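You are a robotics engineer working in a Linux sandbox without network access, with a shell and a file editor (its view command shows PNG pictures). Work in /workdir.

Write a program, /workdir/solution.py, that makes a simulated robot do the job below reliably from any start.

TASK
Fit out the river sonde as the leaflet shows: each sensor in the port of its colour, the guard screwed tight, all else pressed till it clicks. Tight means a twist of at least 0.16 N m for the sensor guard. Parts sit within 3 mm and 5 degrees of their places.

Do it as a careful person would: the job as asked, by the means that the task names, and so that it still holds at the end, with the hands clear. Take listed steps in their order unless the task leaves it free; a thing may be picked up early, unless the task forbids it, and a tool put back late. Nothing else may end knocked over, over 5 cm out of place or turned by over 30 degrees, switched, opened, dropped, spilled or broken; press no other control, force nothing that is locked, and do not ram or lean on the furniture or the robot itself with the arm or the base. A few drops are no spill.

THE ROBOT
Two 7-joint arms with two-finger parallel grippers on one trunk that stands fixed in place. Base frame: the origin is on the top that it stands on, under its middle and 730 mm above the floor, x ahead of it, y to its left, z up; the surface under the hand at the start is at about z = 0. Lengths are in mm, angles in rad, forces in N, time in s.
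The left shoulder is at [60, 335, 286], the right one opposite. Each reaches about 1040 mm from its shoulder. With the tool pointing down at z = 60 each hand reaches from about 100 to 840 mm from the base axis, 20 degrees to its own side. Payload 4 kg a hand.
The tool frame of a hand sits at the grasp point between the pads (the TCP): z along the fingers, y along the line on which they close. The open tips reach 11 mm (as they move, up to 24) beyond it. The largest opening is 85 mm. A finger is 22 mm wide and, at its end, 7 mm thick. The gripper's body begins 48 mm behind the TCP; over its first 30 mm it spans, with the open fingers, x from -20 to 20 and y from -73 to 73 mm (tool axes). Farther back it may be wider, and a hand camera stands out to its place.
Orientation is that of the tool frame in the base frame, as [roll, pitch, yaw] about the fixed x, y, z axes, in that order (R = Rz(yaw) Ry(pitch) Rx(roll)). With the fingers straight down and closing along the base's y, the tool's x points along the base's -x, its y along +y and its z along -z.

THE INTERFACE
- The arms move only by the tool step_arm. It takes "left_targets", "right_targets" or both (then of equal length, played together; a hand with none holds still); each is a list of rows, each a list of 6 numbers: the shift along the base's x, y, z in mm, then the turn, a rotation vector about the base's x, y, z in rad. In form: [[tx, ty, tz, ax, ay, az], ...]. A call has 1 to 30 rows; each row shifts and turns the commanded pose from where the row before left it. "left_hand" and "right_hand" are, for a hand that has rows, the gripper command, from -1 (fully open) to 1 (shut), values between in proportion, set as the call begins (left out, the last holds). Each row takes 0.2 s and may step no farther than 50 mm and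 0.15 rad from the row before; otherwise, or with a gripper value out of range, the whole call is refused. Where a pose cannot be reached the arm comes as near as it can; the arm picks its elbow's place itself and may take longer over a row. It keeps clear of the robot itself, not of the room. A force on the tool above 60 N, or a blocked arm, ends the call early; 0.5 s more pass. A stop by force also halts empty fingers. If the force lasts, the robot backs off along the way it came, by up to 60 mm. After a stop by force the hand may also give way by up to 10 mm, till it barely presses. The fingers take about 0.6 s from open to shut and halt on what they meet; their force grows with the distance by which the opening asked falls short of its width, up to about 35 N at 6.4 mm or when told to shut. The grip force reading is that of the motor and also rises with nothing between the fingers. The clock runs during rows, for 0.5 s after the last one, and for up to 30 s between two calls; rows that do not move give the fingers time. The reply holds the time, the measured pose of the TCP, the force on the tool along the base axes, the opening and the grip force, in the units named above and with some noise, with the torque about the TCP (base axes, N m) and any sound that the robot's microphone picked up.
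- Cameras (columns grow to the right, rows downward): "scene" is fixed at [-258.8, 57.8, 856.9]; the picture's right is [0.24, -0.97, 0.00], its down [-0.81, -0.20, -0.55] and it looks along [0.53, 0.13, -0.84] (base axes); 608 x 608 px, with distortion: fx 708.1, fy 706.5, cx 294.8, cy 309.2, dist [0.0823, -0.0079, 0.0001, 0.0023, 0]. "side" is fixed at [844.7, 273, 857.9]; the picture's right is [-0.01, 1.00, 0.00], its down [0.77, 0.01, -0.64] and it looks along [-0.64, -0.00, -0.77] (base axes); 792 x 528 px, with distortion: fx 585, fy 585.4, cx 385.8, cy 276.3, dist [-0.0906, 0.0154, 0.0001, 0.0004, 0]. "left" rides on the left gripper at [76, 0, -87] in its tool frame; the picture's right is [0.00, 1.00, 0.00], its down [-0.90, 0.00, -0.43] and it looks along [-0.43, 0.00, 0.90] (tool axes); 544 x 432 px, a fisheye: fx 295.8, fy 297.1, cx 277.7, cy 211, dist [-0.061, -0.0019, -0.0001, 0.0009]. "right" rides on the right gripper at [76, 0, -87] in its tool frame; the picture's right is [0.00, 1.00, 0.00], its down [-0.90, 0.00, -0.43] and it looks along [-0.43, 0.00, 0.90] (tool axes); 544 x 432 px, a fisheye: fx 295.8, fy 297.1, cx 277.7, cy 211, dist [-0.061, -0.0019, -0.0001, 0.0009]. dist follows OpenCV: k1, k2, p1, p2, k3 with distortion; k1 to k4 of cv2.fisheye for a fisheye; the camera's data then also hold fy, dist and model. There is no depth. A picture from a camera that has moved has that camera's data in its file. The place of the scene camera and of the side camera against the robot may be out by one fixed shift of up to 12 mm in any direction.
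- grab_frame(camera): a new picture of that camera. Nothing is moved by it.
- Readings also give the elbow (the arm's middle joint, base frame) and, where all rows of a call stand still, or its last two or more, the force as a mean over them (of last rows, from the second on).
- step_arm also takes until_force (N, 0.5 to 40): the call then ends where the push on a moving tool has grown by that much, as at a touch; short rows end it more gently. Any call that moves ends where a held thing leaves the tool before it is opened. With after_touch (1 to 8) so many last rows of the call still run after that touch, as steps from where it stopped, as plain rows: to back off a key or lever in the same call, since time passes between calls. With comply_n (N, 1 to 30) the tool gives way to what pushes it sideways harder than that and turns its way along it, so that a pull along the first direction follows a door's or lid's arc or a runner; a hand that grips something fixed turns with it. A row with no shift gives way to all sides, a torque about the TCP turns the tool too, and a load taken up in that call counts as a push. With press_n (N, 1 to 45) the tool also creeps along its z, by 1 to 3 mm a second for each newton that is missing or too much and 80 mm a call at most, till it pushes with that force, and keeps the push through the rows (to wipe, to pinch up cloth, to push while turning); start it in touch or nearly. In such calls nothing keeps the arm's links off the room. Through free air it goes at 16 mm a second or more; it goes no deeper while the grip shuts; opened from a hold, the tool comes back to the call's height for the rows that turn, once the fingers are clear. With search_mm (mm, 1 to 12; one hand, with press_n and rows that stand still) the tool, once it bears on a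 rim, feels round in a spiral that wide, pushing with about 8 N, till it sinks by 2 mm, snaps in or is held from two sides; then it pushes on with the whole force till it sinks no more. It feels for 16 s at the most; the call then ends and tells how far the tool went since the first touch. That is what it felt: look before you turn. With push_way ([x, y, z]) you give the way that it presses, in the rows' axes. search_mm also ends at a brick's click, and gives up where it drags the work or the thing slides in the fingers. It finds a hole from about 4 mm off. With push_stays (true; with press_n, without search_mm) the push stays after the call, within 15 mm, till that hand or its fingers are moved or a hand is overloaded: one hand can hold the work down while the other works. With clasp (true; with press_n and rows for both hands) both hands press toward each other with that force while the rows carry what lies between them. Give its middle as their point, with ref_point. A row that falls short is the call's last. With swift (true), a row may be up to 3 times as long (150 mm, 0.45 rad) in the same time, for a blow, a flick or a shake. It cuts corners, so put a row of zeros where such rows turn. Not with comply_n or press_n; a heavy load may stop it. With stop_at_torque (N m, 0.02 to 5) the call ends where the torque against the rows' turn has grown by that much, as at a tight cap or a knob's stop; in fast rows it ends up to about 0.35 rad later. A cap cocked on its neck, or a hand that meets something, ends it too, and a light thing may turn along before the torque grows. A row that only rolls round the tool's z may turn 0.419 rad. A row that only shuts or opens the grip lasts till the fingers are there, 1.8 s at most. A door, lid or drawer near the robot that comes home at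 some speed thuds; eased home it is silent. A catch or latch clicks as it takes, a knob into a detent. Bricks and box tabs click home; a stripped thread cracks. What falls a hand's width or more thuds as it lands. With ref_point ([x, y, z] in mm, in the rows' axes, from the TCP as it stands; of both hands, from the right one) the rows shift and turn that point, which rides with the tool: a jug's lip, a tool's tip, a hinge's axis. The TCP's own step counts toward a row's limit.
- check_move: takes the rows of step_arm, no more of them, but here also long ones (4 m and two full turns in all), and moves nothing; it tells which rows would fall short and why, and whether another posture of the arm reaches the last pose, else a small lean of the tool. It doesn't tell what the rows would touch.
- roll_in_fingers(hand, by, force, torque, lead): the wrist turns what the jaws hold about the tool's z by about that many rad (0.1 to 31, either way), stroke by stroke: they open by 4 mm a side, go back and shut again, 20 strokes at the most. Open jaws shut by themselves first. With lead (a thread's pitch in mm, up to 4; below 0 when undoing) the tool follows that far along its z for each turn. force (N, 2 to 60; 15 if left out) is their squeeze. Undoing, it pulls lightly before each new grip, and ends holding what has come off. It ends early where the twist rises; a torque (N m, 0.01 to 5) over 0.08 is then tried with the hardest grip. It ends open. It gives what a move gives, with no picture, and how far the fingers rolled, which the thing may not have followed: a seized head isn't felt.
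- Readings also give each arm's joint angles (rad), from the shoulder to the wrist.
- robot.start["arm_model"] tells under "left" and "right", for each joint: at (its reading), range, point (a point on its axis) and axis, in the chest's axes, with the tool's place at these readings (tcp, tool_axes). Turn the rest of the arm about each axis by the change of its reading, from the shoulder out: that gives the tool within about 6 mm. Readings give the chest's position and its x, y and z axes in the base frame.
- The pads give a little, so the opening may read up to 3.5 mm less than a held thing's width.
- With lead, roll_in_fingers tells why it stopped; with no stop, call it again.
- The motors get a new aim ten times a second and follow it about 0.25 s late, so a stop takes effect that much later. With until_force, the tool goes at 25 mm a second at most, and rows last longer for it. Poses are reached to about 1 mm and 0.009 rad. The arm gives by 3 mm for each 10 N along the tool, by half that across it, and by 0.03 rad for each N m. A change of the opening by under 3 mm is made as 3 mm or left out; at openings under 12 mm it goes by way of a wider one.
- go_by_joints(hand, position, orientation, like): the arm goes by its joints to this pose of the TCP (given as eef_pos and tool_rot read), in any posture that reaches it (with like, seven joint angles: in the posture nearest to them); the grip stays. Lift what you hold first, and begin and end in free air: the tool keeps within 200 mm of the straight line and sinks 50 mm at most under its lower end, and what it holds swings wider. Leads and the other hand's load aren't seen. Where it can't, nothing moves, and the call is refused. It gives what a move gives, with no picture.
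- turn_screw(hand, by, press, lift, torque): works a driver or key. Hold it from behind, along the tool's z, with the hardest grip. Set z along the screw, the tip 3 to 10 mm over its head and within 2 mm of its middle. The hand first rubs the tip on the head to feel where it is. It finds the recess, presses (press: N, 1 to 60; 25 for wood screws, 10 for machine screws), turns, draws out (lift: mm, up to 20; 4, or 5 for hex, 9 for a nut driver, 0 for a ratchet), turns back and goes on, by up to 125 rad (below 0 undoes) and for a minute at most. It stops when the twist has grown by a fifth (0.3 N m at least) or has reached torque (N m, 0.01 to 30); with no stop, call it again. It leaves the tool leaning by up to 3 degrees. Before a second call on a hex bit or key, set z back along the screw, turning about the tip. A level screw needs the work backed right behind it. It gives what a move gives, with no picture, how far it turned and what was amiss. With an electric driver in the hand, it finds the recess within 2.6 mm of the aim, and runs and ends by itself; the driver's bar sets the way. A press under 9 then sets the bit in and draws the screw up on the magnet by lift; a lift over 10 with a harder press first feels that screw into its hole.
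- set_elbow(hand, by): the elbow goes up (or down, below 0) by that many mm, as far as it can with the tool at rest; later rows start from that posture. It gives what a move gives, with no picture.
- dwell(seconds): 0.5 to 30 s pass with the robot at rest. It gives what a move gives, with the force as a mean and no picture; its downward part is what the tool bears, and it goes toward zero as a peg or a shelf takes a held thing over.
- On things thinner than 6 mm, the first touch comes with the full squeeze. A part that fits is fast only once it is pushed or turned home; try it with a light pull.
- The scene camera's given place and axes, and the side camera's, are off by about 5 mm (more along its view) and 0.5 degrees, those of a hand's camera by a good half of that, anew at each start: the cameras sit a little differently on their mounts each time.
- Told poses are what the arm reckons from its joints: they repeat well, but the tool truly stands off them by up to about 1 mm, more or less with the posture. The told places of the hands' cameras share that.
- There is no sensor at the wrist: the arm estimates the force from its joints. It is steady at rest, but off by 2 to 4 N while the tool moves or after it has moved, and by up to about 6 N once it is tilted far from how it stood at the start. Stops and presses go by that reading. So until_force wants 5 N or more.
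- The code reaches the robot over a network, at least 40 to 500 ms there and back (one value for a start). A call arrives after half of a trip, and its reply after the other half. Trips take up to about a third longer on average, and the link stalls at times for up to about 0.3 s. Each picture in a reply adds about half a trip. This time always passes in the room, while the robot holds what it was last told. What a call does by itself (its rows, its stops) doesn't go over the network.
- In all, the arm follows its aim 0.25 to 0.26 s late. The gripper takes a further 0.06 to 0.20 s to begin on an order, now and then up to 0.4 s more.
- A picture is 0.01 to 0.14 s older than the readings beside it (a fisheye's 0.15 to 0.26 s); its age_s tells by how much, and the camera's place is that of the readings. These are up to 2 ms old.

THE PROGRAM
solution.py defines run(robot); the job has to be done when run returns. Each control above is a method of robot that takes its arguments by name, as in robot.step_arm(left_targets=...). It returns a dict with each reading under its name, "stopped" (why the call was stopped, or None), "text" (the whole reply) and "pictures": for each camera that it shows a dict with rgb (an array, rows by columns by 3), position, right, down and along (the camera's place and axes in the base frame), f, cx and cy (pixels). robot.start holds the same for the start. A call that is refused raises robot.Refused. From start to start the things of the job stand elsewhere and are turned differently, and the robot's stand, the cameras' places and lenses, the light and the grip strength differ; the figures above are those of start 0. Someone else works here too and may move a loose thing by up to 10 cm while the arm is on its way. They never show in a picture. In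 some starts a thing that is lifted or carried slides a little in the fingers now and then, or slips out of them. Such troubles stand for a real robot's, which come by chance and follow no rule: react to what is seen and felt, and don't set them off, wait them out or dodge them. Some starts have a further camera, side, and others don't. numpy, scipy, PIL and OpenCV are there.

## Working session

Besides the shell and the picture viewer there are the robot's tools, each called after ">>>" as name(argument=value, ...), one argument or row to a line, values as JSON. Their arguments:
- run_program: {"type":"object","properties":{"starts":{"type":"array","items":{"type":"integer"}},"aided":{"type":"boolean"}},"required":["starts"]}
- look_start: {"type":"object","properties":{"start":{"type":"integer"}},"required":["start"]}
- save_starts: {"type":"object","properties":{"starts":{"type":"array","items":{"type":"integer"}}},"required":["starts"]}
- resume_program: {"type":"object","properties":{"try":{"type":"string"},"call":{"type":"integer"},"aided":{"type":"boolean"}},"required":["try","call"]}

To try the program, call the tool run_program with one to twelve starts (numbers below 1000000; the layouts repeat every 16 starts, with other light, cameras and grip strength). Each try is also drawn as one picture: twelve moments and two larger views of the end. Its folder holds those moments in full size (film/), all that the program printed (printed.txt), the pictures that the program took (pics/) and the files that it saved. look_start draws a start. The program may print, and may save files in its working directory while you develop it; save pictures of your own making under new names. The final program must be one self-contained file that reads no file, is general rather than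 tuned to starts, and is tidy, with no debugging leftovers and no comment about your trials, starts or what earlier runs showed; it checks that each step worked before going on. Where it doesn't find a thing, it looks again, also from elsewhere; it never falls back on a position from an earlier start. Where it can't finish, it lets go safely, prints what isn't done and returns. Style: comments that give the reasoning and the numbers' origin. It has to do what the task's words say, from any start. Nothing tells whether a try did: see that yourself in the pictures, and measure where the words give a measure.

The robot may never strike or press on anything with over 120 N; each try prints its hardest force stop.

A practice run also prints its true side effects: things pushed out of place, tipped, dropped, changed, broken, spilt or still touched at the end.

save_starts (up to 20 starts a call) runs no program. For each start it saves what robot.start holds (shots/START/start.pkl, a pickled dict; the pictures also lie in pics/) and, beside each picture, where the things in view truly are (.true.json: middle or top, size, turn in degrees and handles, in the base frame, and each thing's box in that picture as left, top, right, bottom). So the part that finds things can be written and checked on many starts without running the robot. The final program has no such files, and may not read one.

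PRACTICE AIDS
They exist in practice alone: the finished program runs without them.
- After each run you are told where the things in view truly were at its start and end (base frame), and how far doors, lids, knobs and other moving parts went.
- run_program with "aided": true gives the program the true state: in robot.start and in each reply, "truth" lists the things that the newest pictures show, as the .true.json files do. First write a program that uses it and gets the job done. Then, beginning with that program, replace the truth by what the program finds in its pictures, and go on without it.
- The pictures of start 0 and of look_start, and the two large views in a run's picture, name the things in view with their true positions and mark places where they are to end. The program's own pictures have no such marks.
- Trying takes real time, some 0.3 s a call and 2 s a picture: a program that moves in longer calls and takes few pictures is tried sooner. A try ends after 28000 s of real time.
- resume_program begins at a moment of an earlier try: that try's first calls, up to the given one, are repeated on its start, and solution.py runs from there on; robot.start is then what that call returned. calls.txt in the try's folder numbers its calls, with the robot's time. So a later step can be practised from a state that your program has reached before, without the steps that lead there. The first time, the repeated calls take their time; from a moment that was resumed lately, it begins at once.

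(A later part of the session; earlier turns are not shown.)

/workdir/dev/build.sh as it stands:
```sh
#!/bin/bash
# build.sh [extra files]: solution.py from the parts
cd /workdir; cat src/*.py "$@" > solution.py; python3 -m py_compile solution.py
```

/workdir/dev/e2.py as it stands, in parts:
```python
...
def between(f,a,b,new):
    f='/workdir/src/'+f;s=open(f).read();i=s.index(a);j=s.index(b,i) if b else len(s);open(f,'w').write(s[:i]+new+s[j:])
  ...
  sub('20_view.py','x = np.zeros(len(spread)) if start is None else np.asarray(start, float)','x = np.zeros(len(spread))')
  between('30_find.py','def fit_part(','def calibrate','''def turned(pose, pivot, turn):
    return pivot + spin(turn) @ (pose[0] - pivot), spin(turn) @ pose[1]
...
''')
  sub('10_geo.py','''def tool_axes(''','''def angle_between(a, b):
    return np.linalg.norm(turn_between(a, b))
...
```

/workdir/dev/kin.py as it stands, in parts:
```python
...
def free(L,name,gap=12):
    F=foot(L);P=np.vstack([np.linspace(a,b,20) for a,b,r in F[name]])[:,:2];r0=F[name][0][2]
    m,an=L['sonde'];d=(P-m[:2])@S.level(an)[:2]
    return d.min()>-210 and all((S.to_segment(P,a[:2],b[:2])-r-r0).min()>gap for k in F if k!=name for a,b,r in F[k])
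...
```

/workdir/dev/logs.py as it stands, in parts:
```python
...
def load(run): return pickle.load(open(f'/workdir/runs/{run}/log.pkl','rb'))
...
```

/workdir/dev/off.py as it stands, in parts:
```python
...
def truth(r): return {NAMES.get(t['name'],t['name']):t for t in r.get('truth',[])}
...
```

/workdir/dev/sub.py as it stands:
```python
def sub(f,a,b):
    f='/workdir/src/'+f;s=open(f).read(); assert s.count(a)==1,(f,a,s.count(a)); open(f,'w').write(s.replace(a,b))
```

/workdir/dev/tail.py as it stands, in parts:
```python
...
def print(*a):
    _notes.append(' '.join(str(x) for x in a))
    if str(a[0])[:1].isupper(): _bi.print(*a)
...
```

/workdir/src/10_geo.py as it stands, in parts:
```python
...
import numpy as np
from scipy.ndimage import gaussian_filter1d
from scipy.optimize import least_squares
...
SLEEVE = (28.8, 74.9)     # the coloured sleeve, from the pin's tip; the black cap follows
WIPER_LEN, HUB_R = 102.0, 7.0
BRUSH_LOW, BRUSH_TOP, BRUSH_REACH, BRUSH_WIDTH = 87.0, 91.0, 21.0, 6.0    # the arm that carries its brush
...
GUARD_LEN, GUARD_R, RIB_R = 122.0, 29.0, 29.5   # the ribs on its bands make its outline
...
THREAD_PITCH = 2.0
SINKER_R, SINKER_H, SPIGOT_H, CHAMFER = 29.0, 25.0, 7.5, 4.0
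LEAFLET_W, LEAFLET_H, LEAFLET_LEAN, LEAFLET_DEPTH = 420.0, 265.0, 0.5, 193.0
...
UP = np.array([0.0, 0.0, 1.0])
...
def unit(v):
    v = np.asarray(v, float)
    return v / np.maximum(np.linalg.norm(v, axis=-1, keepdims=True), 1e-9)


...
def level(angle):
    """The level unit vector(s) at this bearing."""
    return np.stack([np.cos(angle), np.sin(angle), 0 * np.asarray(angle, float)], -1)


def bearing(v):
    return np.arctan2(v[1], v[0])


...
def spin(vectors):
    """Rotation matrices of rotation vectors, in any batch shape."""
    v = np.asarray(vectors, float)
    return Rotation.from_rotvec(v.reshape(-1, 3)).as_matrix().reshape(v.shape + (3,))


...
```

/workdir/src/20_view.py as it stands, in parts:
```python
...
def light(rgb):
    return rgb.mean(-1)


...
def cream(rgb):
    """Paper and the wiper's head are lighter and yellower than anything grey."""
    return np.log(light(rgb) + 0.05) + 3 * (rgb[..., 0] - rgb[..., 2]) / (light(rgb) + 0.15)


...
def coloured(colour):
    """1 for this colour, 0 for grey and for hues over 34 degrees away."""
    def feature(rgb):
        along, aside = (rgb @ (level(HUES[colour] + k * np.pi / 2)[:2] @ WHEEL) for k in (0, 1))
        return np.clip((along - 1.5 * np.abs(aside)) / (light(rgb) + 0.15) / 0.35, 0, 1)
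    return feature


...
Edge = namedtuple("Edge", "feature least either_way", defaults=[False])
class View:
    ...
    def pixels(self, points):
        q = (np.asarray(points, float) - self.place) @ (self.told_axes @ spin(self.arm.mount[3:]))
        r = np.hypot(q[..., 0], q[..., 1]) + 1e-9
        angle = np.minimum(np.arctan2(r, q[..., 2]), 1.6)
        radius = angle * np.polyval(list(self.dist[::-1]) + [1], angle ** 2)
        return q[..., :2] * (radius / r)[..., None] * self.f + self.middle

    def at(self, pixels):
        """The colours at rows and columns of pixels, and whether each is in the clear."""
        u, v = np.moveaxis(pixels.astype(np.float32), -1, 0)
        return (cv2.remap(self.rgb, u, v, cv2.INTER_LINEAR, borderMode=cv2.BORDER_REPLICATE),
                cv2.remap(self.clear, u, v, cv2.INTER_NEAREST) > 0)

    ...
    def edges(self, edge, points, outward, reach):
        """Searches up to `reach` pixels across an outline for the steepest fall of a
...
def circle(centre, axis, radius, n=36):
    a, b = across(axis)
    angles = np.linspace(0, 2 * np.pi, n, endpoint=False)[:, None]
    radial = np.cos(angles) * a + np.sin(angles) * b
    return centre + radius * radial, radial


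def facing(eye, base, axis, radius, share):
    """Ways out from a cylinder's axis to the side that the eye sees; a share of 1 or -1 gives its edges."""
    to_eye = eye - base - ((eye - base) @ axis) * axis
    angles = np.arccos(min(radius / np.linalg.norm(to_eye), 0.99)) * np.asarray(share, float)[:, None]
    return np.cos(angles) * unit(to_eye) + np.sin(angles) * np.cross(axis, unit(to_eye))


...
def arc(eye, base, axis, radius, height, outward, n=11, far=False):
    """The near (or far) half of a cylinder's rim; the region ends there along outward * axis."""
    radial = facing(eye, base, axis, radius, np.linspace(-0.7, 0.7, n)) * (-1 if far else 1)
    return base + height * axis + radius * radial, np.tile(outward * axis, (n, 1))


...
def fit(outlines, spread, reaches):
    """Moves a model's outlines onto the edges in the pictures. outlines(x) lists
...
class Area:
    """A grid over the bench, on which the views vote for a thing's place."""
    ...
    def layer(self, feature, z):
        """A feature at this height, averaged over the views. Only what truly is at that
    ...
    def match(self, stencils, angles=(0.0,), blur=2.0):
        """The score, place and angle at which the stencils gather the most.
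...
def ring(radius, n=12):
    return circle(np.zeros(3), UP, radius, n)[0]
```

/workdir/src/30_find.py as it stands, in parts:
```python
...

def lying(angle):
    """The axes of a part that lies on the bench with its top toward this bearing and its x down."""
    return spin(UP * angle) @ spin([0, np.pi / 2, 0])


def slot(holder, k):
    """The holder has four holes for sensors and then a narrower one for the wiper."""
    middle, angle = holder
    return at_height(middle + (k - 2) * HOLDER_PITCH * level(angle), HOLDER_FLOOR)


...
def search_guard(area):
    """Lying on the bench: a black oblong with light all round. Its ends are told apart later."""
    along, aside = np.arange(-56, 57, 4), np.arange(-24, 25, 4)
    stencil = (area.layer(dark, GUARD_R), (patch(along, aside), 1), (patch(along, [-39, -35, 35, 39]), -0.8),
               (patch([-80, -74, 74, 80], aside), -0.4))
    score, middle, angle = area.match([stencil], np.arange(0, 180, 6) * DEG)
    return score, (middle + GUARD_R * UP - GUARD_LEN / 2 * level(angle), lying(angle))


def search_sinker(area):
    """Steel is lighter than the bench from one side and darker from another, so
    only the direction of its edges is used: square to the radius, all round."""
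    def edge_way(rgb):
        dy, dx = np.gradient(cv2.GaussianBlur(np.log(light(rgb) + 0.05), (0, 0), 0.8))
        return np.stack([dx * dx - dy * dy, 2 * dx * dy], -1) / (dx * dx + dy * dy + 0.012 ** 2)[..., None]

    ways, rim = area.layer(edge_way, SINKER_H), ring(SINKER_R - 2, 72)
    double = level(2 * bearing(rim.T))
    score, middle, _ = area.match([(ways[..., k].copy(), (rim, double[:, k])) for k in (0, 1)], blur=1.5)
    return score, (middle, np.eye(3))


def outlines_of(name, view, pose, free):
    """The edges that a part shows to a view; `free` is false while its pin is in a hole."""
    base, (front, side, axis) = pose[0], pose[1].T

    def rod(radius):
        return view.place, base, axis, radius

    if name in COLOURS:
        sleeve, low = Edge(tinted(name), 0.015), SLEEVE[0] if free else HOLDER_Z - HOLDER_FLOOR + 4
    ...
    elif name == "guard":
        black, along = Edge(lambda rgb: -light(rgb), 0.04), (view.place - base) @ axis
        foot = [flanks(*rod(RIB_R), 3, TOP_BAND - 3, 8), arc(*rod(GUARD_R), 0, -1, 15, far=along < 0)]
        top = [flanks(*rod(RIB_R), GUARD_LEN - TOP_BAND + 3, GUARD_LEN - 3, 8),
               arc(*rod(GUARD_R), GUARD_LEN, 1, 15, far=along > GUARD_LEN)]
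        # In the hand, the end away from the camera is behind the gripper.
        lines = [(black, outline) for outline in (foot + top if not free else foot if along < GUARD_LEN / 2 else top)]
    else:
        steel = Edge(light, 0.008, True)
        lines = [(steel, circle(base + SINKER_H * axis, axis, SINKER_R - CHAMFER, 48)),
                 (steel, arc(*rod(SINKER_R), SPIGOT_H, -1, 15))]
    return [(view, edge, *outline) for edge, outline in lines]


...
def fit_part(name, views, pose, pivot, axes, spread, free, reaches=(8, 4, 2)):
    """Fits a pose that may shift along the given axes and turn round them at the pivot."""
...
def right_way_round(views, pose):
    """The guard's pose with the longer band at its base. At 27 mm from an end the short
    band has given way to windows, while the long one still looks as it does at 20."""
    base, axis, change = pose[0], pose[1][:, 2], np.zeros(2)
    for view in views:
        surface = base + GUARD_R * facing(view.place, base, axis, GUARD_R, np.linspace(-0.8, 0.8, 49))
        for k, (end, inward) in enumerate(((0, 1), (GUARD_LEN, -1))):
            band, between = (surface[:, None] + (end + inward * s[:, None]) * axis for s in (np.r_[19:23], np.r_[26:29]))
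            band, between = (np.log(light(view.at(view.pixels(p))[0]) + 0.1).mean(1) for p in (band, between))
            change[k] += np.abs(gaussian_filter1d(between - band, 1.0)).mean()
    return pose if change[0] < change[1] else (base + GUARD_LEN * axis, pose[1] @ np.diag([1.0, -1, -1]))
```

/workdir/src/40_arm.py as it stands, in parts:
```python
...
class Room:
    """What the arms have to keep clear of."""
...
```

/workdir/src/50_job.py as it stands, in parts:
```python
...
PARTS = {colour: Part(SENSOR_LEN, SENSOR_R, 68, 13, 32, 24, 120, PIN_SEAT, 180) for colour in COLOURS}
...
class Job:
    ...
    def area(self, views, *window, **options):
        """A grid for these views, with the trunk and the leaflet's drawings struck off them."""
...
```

View /workdir/dev/o.png

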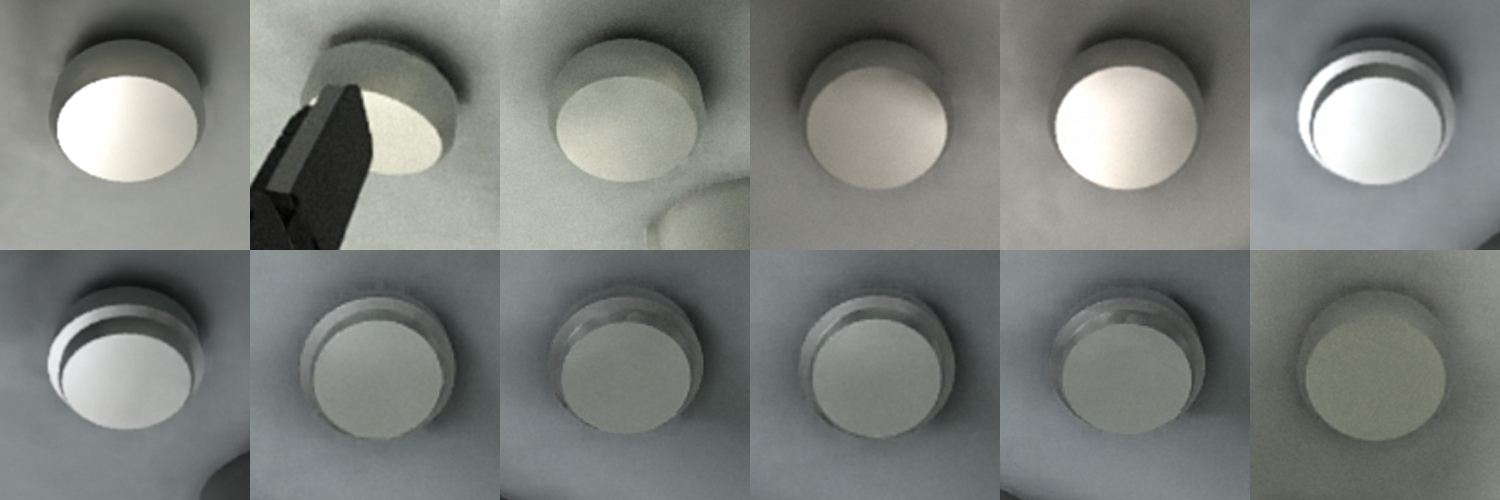

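```bash
cd /workdir/dev; export OMP_NUM_THREADS=1; cat > t25.py <<'EOF'
from off import *
import pickle
E=1e-3;I=np.eye(3);R={}
for run,kind,v in pickle.load(open('sdata.pkl','rb')):
    t=v.truth['sinker'];c=np.array(t['centre'])*[1,1,0]
    if not v.at(v.pixels(c+25*S.UP)[None,None])[1].all(): continue
    sc,pose=S.search_sinker(S.Area([v],c[:2],18,32,cell=1))
    sh,pose,x=S.fit_part('sinker',[v],pose,c,I,[6,6,E,E,E,E],False,(4,3,2))
    def o(x): return [(v,S.Edge(S.light,.008,True),*S.circle(pose[0]+[x[0],x[1],25],S.UP,25+x[2],48))]
    y,_=S.fit(o,[2,2,2],(3,2))
    way=S.facing(v.place,pose[0],S.UP,29.,np.linspace(-.8,.8,33))
    def tone(r,z): return np.log(S.light(v.at(v.pixels(pose[0]+r*way+z*S.UP)[None])[0])+.05)[0]
    a,b,cc=tone(25,21.5),tone(27.5,17.5),tone(29,14)
    R.setdefault((t['tilt'],kind),[]).append([np.mean(b-(a+cc)/2),np.median(b-np.maximum(a,cc)),np.mean(b-cc),y[2],sh,sc,np.linalg.norm(pose[0]-c)])
for k in sorted(R): a=np.array(R[k]);print(k,len(a),'min',a.min(0),'max',a.max(0))
EOF
python3 t25.py
```

```text
(0, 'close') 15 min [-0.02 -0.12 -0.13 -0.04  0.33  0.51  0.26] max [ 0.01 -0.03  0.11  0.27  1.    0.71  9.54]
(0, 'fallen') 9 min [-0.33 -0.56 -0.09  0.02  0.76  0.71  0.49] max [-0.02 -0.08  0.06  0.23  0.98  0.81  1.23]
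(0, 'far') 42 min [-0.39 -0.69 -0.09 -0.44  0.35  0.24  0.17] max [ 0.06 -0.01  0.07  1.11  1.    0.87 26.31]
(0, 'sight') 16 min [-0.08 -0.2   0.01 -0.    0.75  0.51  0.07] max [ 0.01 -0.03  0.07  0.23  0.98  0.76  1.43]
(180, 'close') 3 min [-0.19 -0.68  0.01  0.17  0.38  0.52  3.06] max [-0.   -0.08  0.31  0.47  0.44  0.67  6.44]
(180, 'fallen') 9 min [ 0.   -0.18 -0.06 -1.25  0.38  0.69  1.24] max [0.25 0.01 0.28 0.61 0.65 0.79 3.75]
(180, 'sight') 3 min [-0.15 -0.23 -0.1   0.17  0.38  0.67  0.51] max [0.54 0.35 0.74 0.91 0.62 0.77 6.44]
```

```bash
cd /workdir/dev; export OMP_NUM_THREADS=1; cat > t25.py <<'EOF'
from off import *
import pickle
E=1e-3;I=np.eye(3);R={};ims=[];st=S.Edge(S.light,.008,True)
for run,kind,v in pickle.load(open('sdata.pkl','rb')):
    t=v.truth['sinker'];c=np.array(t['centre'])*[1,1,0]
    if not v.at(v.pixels(c+25*S.UP)[None,None])[1].all() or kind=='far': continue
    def o(x): b=c+[x[0],x[1],0];return [(v,st,*S.circle(b+25*S.UP,S.UP,25+x[2],48))]
    y,sh=S.fit(o,[2,2,2],(3,2));b=c+[y[0],y[1],0]
    way=S.facing(v.place,b,S.UP,29.,np.linspace(-.8,.8,33))
    def tone(r,z): return np.log(S.light(v.at(v.pixels(b+r*way+z*S.UP)[None])[0])+.05)[0]
    a,bb,cc=tone(25,21.5),tone(27.8,17.5),tone(29,15)
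    P,N=S.arc(v.place,b,S.UP,29.,17.5,-1,31);px,w,ok=v.edges(S.Edge(lambda r:np.log(S.light(r)+.05),.015),P,N,3);gap=((px-v.pixels(P))*w).sum(1)
    R.setdefault((t['tilt'],kind),[]).append([np.mean(bb-(a+cc)/2),np.mean(bb-cc),np.mean(ok&(abs(gap)<1)),np.median(gap),y[2],sh,np.hypot(*y[:2])])
    if t['tilt']==180: print(run,kind,np.array(R[t['tilt'],kind][-1]))
for k in sorted(R): a=np.array(R[k]);print(k,len(a),'min',a.min(0),'max',a.max(0))
EOF
python3 t25.py
```

```text
017_start48 sight [ 0.16  0.45  0.   -1.91  0.05  0.48  1.13]
017_start48 close [ 0.68  0.72  0.87  0.09 -1.11  0.54  0.32]
017_start48 sight [ 0.21  0.23  0.61  0.79 -1.88  1.    0.3 ]
017_start48 close [ 0.11  0.16  0.68  0.86 -1.81  0.79  0.31]
017_start48 sight [ 0.22  0.25  0.71  0.72 -1.89  1.    0.09]
017_start48 close [ 0.11  0.19  0.81  0.7  -1.55  0.58  0.06]
016_start1 fallen [ 0.32  0.32  0.74  0.37 -2.02  0.98  0.15]
016_start1 fallen [ 0.08 -0.03  0.    2.74  0.07  0.65  3.48]
016_start1 fallen [ 0.29  0.31  0.84  0.27 -2.06  1.    1.81]
016_start3 fallen [ 0.02 -0.04  0.    3.25  0.06  0.6   2.24]
016_start3 fallen [0.16 0.09 0.03 1.78 0.15 0.67 2.23]
016_start3 fallen [ 0.18  0.19  0.77  0.61 -2.28  1.    0.31]
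016_start4 fallen [ 0.18  0.2   0.84  0.33 -2.15  0.98  0.81]
016_start4 fallen [ 0.14  0.03  0.    2.5  -0.01  0.69  2.3 ]
016_start4 fallen [ 0.09 -0.01  0.    2.91 -0.09  0.6   2.33]
(0, 'close') 15 min [-0.04  0.01  0.06 -1.69 -0.04  0.77  0.18] max [-0.    0.09  0.55  0.81  0.26  1.    1.79]
(0, 'fallen') 9 min [-0.3  -0.07  0.   -3.25  0.02  1.    0.46] max [-0.03  0.05  0.45  2.32  0.23  1.    1.18]
(0, 'sight') 16 min [-0.1   0.01  0.   -1.03 -0.    0.73  0.01] max [0.   0.06 0.61 3.25 0.23 1.   1.45]
(180, 'close') 3 min [ 0.11  0.16  0.68  0.09 -1.81  0.54  0.06] max [ 0.68  0.72  0.87  0.86 -1.11  0.79  0.32]
(180, 'fallen') 9 min [ 0.02 -0.04  0.    0.27 -2.28  0.6   0.15] max [0.32 0.32 0.84 3.25 0.15 1.   3.48]
(180, 'sight') 3 min [ 0.16  0.23  0.   -1.91 -1.89  0.48  0.09] max [0.22 0.45 0.71 0.79 0.05 1.   1.13]
```

```bash
cd /workdir/dev; export OMP_NUM_THREADS=1; cat > e5.py <<'EOF'
from sub import sub
from e2 import between
sub('10_geo.py','SINKER_R, SINKER_H, SPIGOT_H, CHAMFER = 29.0, 25.0, 7.5, 4.0','''SINKER_R, SINKER_H, SPIGOT_H = 29.0, 25.0, 7.5
SINKER_FACE_R, SPIGOT_FACE_R = 25.0, 23.0     # its flat faces, within their chamfers''')
between('30_find.py','''        steel = Edge(light, 0.008, True)''','    return [(view, edge','''        steel = Edge(light, 0.008, True)
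        height, radius = (SINKER_H, SINKER_FACE_R) if axis[2] > 0 else (0.0, SPIGOT_FACE_R)
        lines = [(steel, circle(base + height * axis, axis, radius, 48)), (steel, arc(*rod(SINKER_R), SPIGOT_H, -1, 15))]
''')
between('30_find.py','def search_sinker(','def outlines_of','''def search_sinker(area, flipped):
    """Steel is lighter than the bench from one side and darker from another, so
    only the direction of its edges is used: square to the radius, all round."""
    def edge_way(rgb):
        dy, dx = np.gradient(cv2.GaussianBlur(np.log(light(rgb) + 0.05), (0, 0), 0.8))
        return np.stack([dx * dx - dy * dy, 2 * dx * dy], -1) / (dx * dx + dy * dy + 0.012 ** 2)[..., None]

    ways, rim = area.layer(edge_way, SINKER_H), ring(SPIGOT_FACE_R if flipped else SINKER_FACE_R, 72)
    double = level(2 * bearing(rim.T))
    score, middle, _ = area.match([(ways[..., k].copy(), (rim, double[:, k])) for k in (0, 1)], blur=1.5)
    return score, end_for_end((middle, np.eye(3)), SINKER_H) if flipped else (middle, np.eye(3))


''')
sub('30_find.py','''def slot(holder, k):''','''def end_for_end(pose, length):
    return pose[0] + length * pose[1][:, 2], pose[1] @ np.diag([1.0, -1, -1])


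def slot(holder, k):''')
sub('30_find.py','else (base + GUARD_LEN * axis, pose[1] @ np.diag([1.0, -1, -1]))','else end_for_end(pose, GUARD_LEN)')
EOF
python3 e5.py; ./build.sh; cat > t25.py <<'EOF'
from off import *
import pickle
E=1e-3;I=np.eye(3);R={}
for run,kind,v in pickle.load(open('sdata.pkl','rb')):
    t=v.truth['sinker'];c=np.array(t['centre'])*[1,1,0];r=[]
    if not v.at(v.pixels(c+25*S.UP)[None,None])[1].all(): continue
    A=S.Area([v],c[:2],18,32,cell=1 if kind in('sight','close') else 2)
    for f in ((0,1) if t['tilt']==0 else (1,0)):
        sc,pose=S.search_sinker(A,f)
        sh,pose,x=S.fit_part('sinker',[v],pose,c,I,[6,6,E,E,E,E],False,(4,3,2));r.append([sc,sh,np.linalg.norm((pose[0]-c)[:2])])
    r=np.r_[r[0],r[0][0]-r[1][0],r[0][1]-r[1][1]]
    R.setdefault((t['tilt'],kind),[]).append(r)
    if r[4]<.1 and kind!='far': print(run,kind,t['tilt'],r)
for k in sorted(R): a=np.array(R[k]);print(k,len(a),'min',a.min(0),'med',np.median(a,0),'max',a.max(0))
EOF
python3 t25.py
```

```text
016_start3 fallen 180 [ 0.83  0.37  4.87 -0.02 -0.1 ]
016_start3 fallen 180 [ 0.67  0.63  0.53 -0.1  -0.02]
(0, 'close') 15 min [0.49 0.71 0.26 0.07 0.4 ] med [0.7  0.92 0.65 0.23 0.57] max [0.82 1.   1.59 0.31 0.65]
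(0, 'fallen') 9 min [0.92 0.76 0.49 0.05 0.22] med [0.95 0.92 0.85 0.11 0.54] max [0.97 0.98 1.23 0.13 0.68]
(0, 'far') 42 min [ 0.32  0.59  0.16 -0.07  0.16] med [0.87 0.85 0.66 0.06 0.46] max [0.97 1.   4.85 0.11 0.7 ]
(0, 'sight') 16 min [0.57 0.73 0.07 0.15 0.4 ] med [0.77 0.94 0.44 0.27 0.51] max [0.86 0.98 1.43 0.33 0.63]
(180, 'close') 3 min [0.62 0.89 0.15 0.07 0.43] med [0.67 0.9  0.37 0.16 0.49] max [0.8  0.94 0.64 0.17 0.49]
(180, 'fallen') 9 min [ 0.67  0.37  0.16 -0.1  -0.1 ] med [ 0.82  0.89  0.86 -0.01  0.29] max [0.86 0.97 4.87 0.02 0.54]
(180, 'sight') 3 min [0.74 0.87 0.09 0.02 0.43] med [0.76 0.95 0.11 0.07 0.48] max [0.79 0.97 0.51 0.1  0.48]
```

```bash
cd /workdir/dev; export OMP_NUM_THREADS=1; cat > e6.py <<'EOF'
from sub import sub
from e2 import between
sub('10_geo.py','from scipy.ndimage import gaussian_filter1d','from scipy.ndimage import gaussian_filter, gaussian_filter1d, map_coordinates')
sub('10_geo.py','WIPER_LEN, HUB_R = 102.0, 7.0','WIPER_LEN, HUB_R, SHAFT_R = 102.0, 7.0, 4.0')
sub('30_find.py','''def lying(angle):
    """The axes of a part that lies on the bench with its top toward this bearing and its x down."""
    return spin(UP * angle) @ spin([0, np.pi / 2, 0])
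''','''def pointing(axis):
    """The axes of a part whose top is that way; its y is level."""
    return spin(UP * bearing(axis)) @ spin([0, np.arccos(np.clip(axis[2], -1, 1)), 0])
''')
sub('30_find.py','lying(angle))','pointing(level(angle)))')
sub('30_find.py','''def outlines_of(''','''def search_rod(area, name):
    """A sensor or the wiper in any attitude. Layers are stacked to a volume, and random
    rods are bred to fit what should show along them: (feature, from, to, weight)."""
    def hub(rgb):
        return np.clip(cv2.morphologyEx(cream(rgb), cv2.MORPH_TOPHAT, disc(22)), 0, 0.6) / 0.6

    def shaft(rgb):
        # Round steel has dark flanks under any light, and its glint is blurred away.
        tone = cv2.GaussianBlur(np.log(light(rgb) + 0.05), (0, 0), 1.6 / area.cell)
        return np.clip(cv2.morphologyEx(tone, cv2.MORPH_BLACKHAT, disc(14)), 0, 0.25) / 0.25

    def disc(mm):
        return cv2.getStructuringElement(cv2.MORPH_ELLIPSE, (2 * int(mm / area.cell / 2) + 1,) * 2)

    if name == "wiper":
        marks = [(hub, 91, 99, 0.5), (hub, 107, 113, -0.2), (shaft, 12, 78, 0.5), (dark, 20, 70, -0.1)]
    else:
        tint = coloured(name)
        marks = [(tint, 32, 72, 0.7), (tint, 18, 25, -0.3), (tint, 80, 87, -0.3), (dark, 76, 79, 0.3), (dark, 22, 26, -0.15)]
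    cell, corner = np.array([area.cell, area.cell, 4.0]), area.points[0, 0]
    volumes = {feature: np.stack([area.layer(feature, z).T for z in np.arange(0, 180, cell[2])], -1)
               for feature in {mark[0] for mark in marks}}

    def scores(ends):
        axis = unit(ends[:, 1] - ends[:, 0])
        total = np.clip(np.minimum(ends[:, 0, 2], ends[:, 1, 2]), None, 0) / 20      # nothing is under the bench
        for feature, low, high, weight in marks:
            points = ends[:, :1] + np.linspace(low, high, (high - low) // 4 + 2)[:, None] * axis[:, None]
            total += weight * map_coordinates(volumes[feature], ((points - corner) / cell).T, order=1).mean(0)
        return total

    random, (feature, low, high, _), n = np.random.default_rng(0), marks[0], 40000
    chance = (gaussian_filter(volumes[feature], 2.5 / cell) * area.free.T[..., None]).astype(float) ** 4 + 1e-12
    cells = random.choice(chance.size, n, p=chance.ravel() / chance.sum())
    anchors, axis = corner + cell * np.transpose(np.unravel_index(cells, chance.shape)), unit(random.normal(size=(n, 3)))
    ends = (anchors - random.uniform(low, high, (n, 1)) * axis)[:, None] + np.array([[0], [high]]) * axis[:, None]
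    for scatter in (6, 4, 3, 2, 1):
        best = ends[np.argsort(-scores(ends))[:400]]
        ends = np.vstack([best] + [best + random.normal(0, scatter, best.shape) for _ in range(15)])
    final = scores(ends)
    base, top = ends[final.argmax()]
    return final.max(), (base, pointing(unit(top - base)))


def outlines_of(''')
EOF
python3 e6.py; ./build.sh; sed -i 's/S.lying(\([a-z]*\))/S.pointing(S.level(\1))/' *.py; cat > t26.py <<'EOF'
from off import *
import pickle,sys
E=1e-3;I=np.eye(3);D=S.DEG;ims=[]
for g in pickle.load(open('fdata.pkl','rb')):
    n=g['name'];V=g['V']
    if n in('guard','sinker') or len(sys.argv)>1 and (n=='wiper')!=(sys.argv[1]=='w'): continue
    t=V[-1].truth.get(n) or V[0].truth[n];c=np.array(t['centre']);t0=V[0].truth.get(n,t)
    J=S.Job.__new__(S.Job);J.room=S.Room();J.room.leaflet=g['leaf'];J.sonde=None
    T=time.time();A=J.area(V,c[:2]+[20,-30],100,60,cell=2);sc,(b,R)=S.search_rod(A,n);ax=R[:,2];L=S.PARTS[n].length
    print(g['run'],n,'%.2f'%sc,'err',b+L/2*ax-c,'yaw %.0f tilt %.0f'%(S.bearing(ax)/D,np.arccos(ax[2])/D),'true',t['yaw'],t['tilt'],'moved',np.linalg.norm(np.array(t0['centre'])-c).round(),'%.1fs'%(time.time()-T))
EOF
python3 t26.py
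```

```text
016_start0 yellow 0.97 err [-0.21  0.67  6.11] yaw -141 tilt 94 true -54.0 90 moved 0.0 1.7s
016_start0 red 1.00 err [-0.02 -0.19  5.37] yaw 105 tilt 90 true -161.0 90 moved 0.0 1.3s
016_start0 blue 0.97 err [-0.08  2.17  2.03] yaw -47 tilt 97 true -145.0 100 moved 0.0 1.3s
016_start0 green 1.00 err [ 0.   -1.96  4.92] yaw 42 tilt 94 true 135.0 90 moved 0.0 1.3s
016_start0 wiper 0.83 err [0.22 1.26 2.27] yaw -143 tilt 96 true 98.0 100 moved 0.0 1.9s
016_start1 yellow 0.99 err [-0.29 -0.5   5.11] yaw 52 tilt 89 true -33.0 90 moved 0.0 1.1s
016_start1 red 0.95 err [ 2.19 -1.28  6.84] yaw -132 tilt 86 true 136.0 90 moved 0.0 0.9s
016_start1 blue 0.96 err [-14.04  18.28  -0.76] yaw -44 tilt 83 true 6.0 100 moved 0.0 1.0s
016_start1 green 0.94 err [ 0.7  -0.85  6.82] yaw 156 tilt 92 true -108.0 90 moved 0.0 0.9s
016_start1 wiper 0.77 err [-103.87  -85.49  110.97] yaw -1 tilt 136 true -17.0 121 moved 0.0 1.5s
016_start2 yellow 0.87 err [ -1.36  -5.95 -12.53] yaw 75 tilt 9 true -100.0 0 moved 0.0 1.0s
016_start2 red 0.98 err [0.02 0.12 5.8 ] yaw -103 tilt 90 true -15.0 90 moved 0.0 1.1s
016_start2 blue 0.99 err [0.79 1.14 7.7 ] yaw -95 tilt 91 true -10.0 83 moved 0.0 1.0s
016_start2 green 0.96 err [1.15 1.21 3.75] yaw -175 tilt 87 true -82.0 90 moved 0.0 1.1s
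016_start2 wiper 0.85 err [ -1.99 -25.59  35.61] yaw -142 tilt 153 true -21.0 88 moved 0.0 1.5s
016_start3 yellow 1.00 err [-0.87 -0.16  4.67] yaw 41 tilt 87 true 135.0 90 moved 0.0 0.9s
016_start3 red 0.99 err [-0.17  0.88  2.49] yaw -48 tilt 91 true -141.0 90 moved 0.0 1.0s
016_start3 blue 0.97 err [ 1.05 -0.53  5.11] yaw -143 tilt 89 true -56.0 90 moved 0.0 1.1s
016_start3 green 1.00 err [ 0.29 -0.36  4.73] yaw 121 tilt 95 true -146.0 90 moved 0.0 1.4s
016_start3 wiper 0.91 err [-3.65 -1.12  4.7 ] yaw -40 tilt 84 true -118.0 88 moved 0.0 2.2s
016_start4 yellow 1.00 err [ 0.29 -0.1   7.84] yaw 67 tilt 84 true -21.0 90 moved 0.0 1.1s
016_start4 red 0.99 err [-0.74 -1.21  5.93] yaw 69 tilt 90 true 163.0 90 moved 0.0 0.9s
016_start4 blue 0.98 err [ 0.81 -0.39  1.87] yaw 61 tilt 89 true 153.0 90 moved 0.0 1.1s
016_start4 green 0.98 err [0.76 0.7  7.98] yaw 147 tilt 95 true -119.0 90 moved 0.0 1.1s
016_start4 wiper 0.87 err [-18.84  90.8  121.02] yaw -111 tilt 21 true -149.0 88 moved 0.0 2.0s
016_start5 yellow 0.98 err [ 1.29 -0.45  1.2 ] yaw 51 tilt 91 true 145.0 97 moved 0.0 1.4s
016_start5 red 0.99 err [ 1.36 -0.71  6.14] yaw 59 tilt 95 true -26.0 90 moved 0.0 1.3s
016_start5 blue 0.94 err [ 0.1  -0.13  6.74] yaw -60 tilt 90 true -152.0 90 moved 0.0 1.1s
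016_start5 green 1.00 err [-0.13  0.29  9.39] yaw -15 tilt 95 true 71.0 90 moved 0.0 1.4s
016_start5 wiper 0.89 err [-11.39  38.13   3.69] yaw 66 tilt 106 true -71.0 96 moved 0.0 2.1s
```

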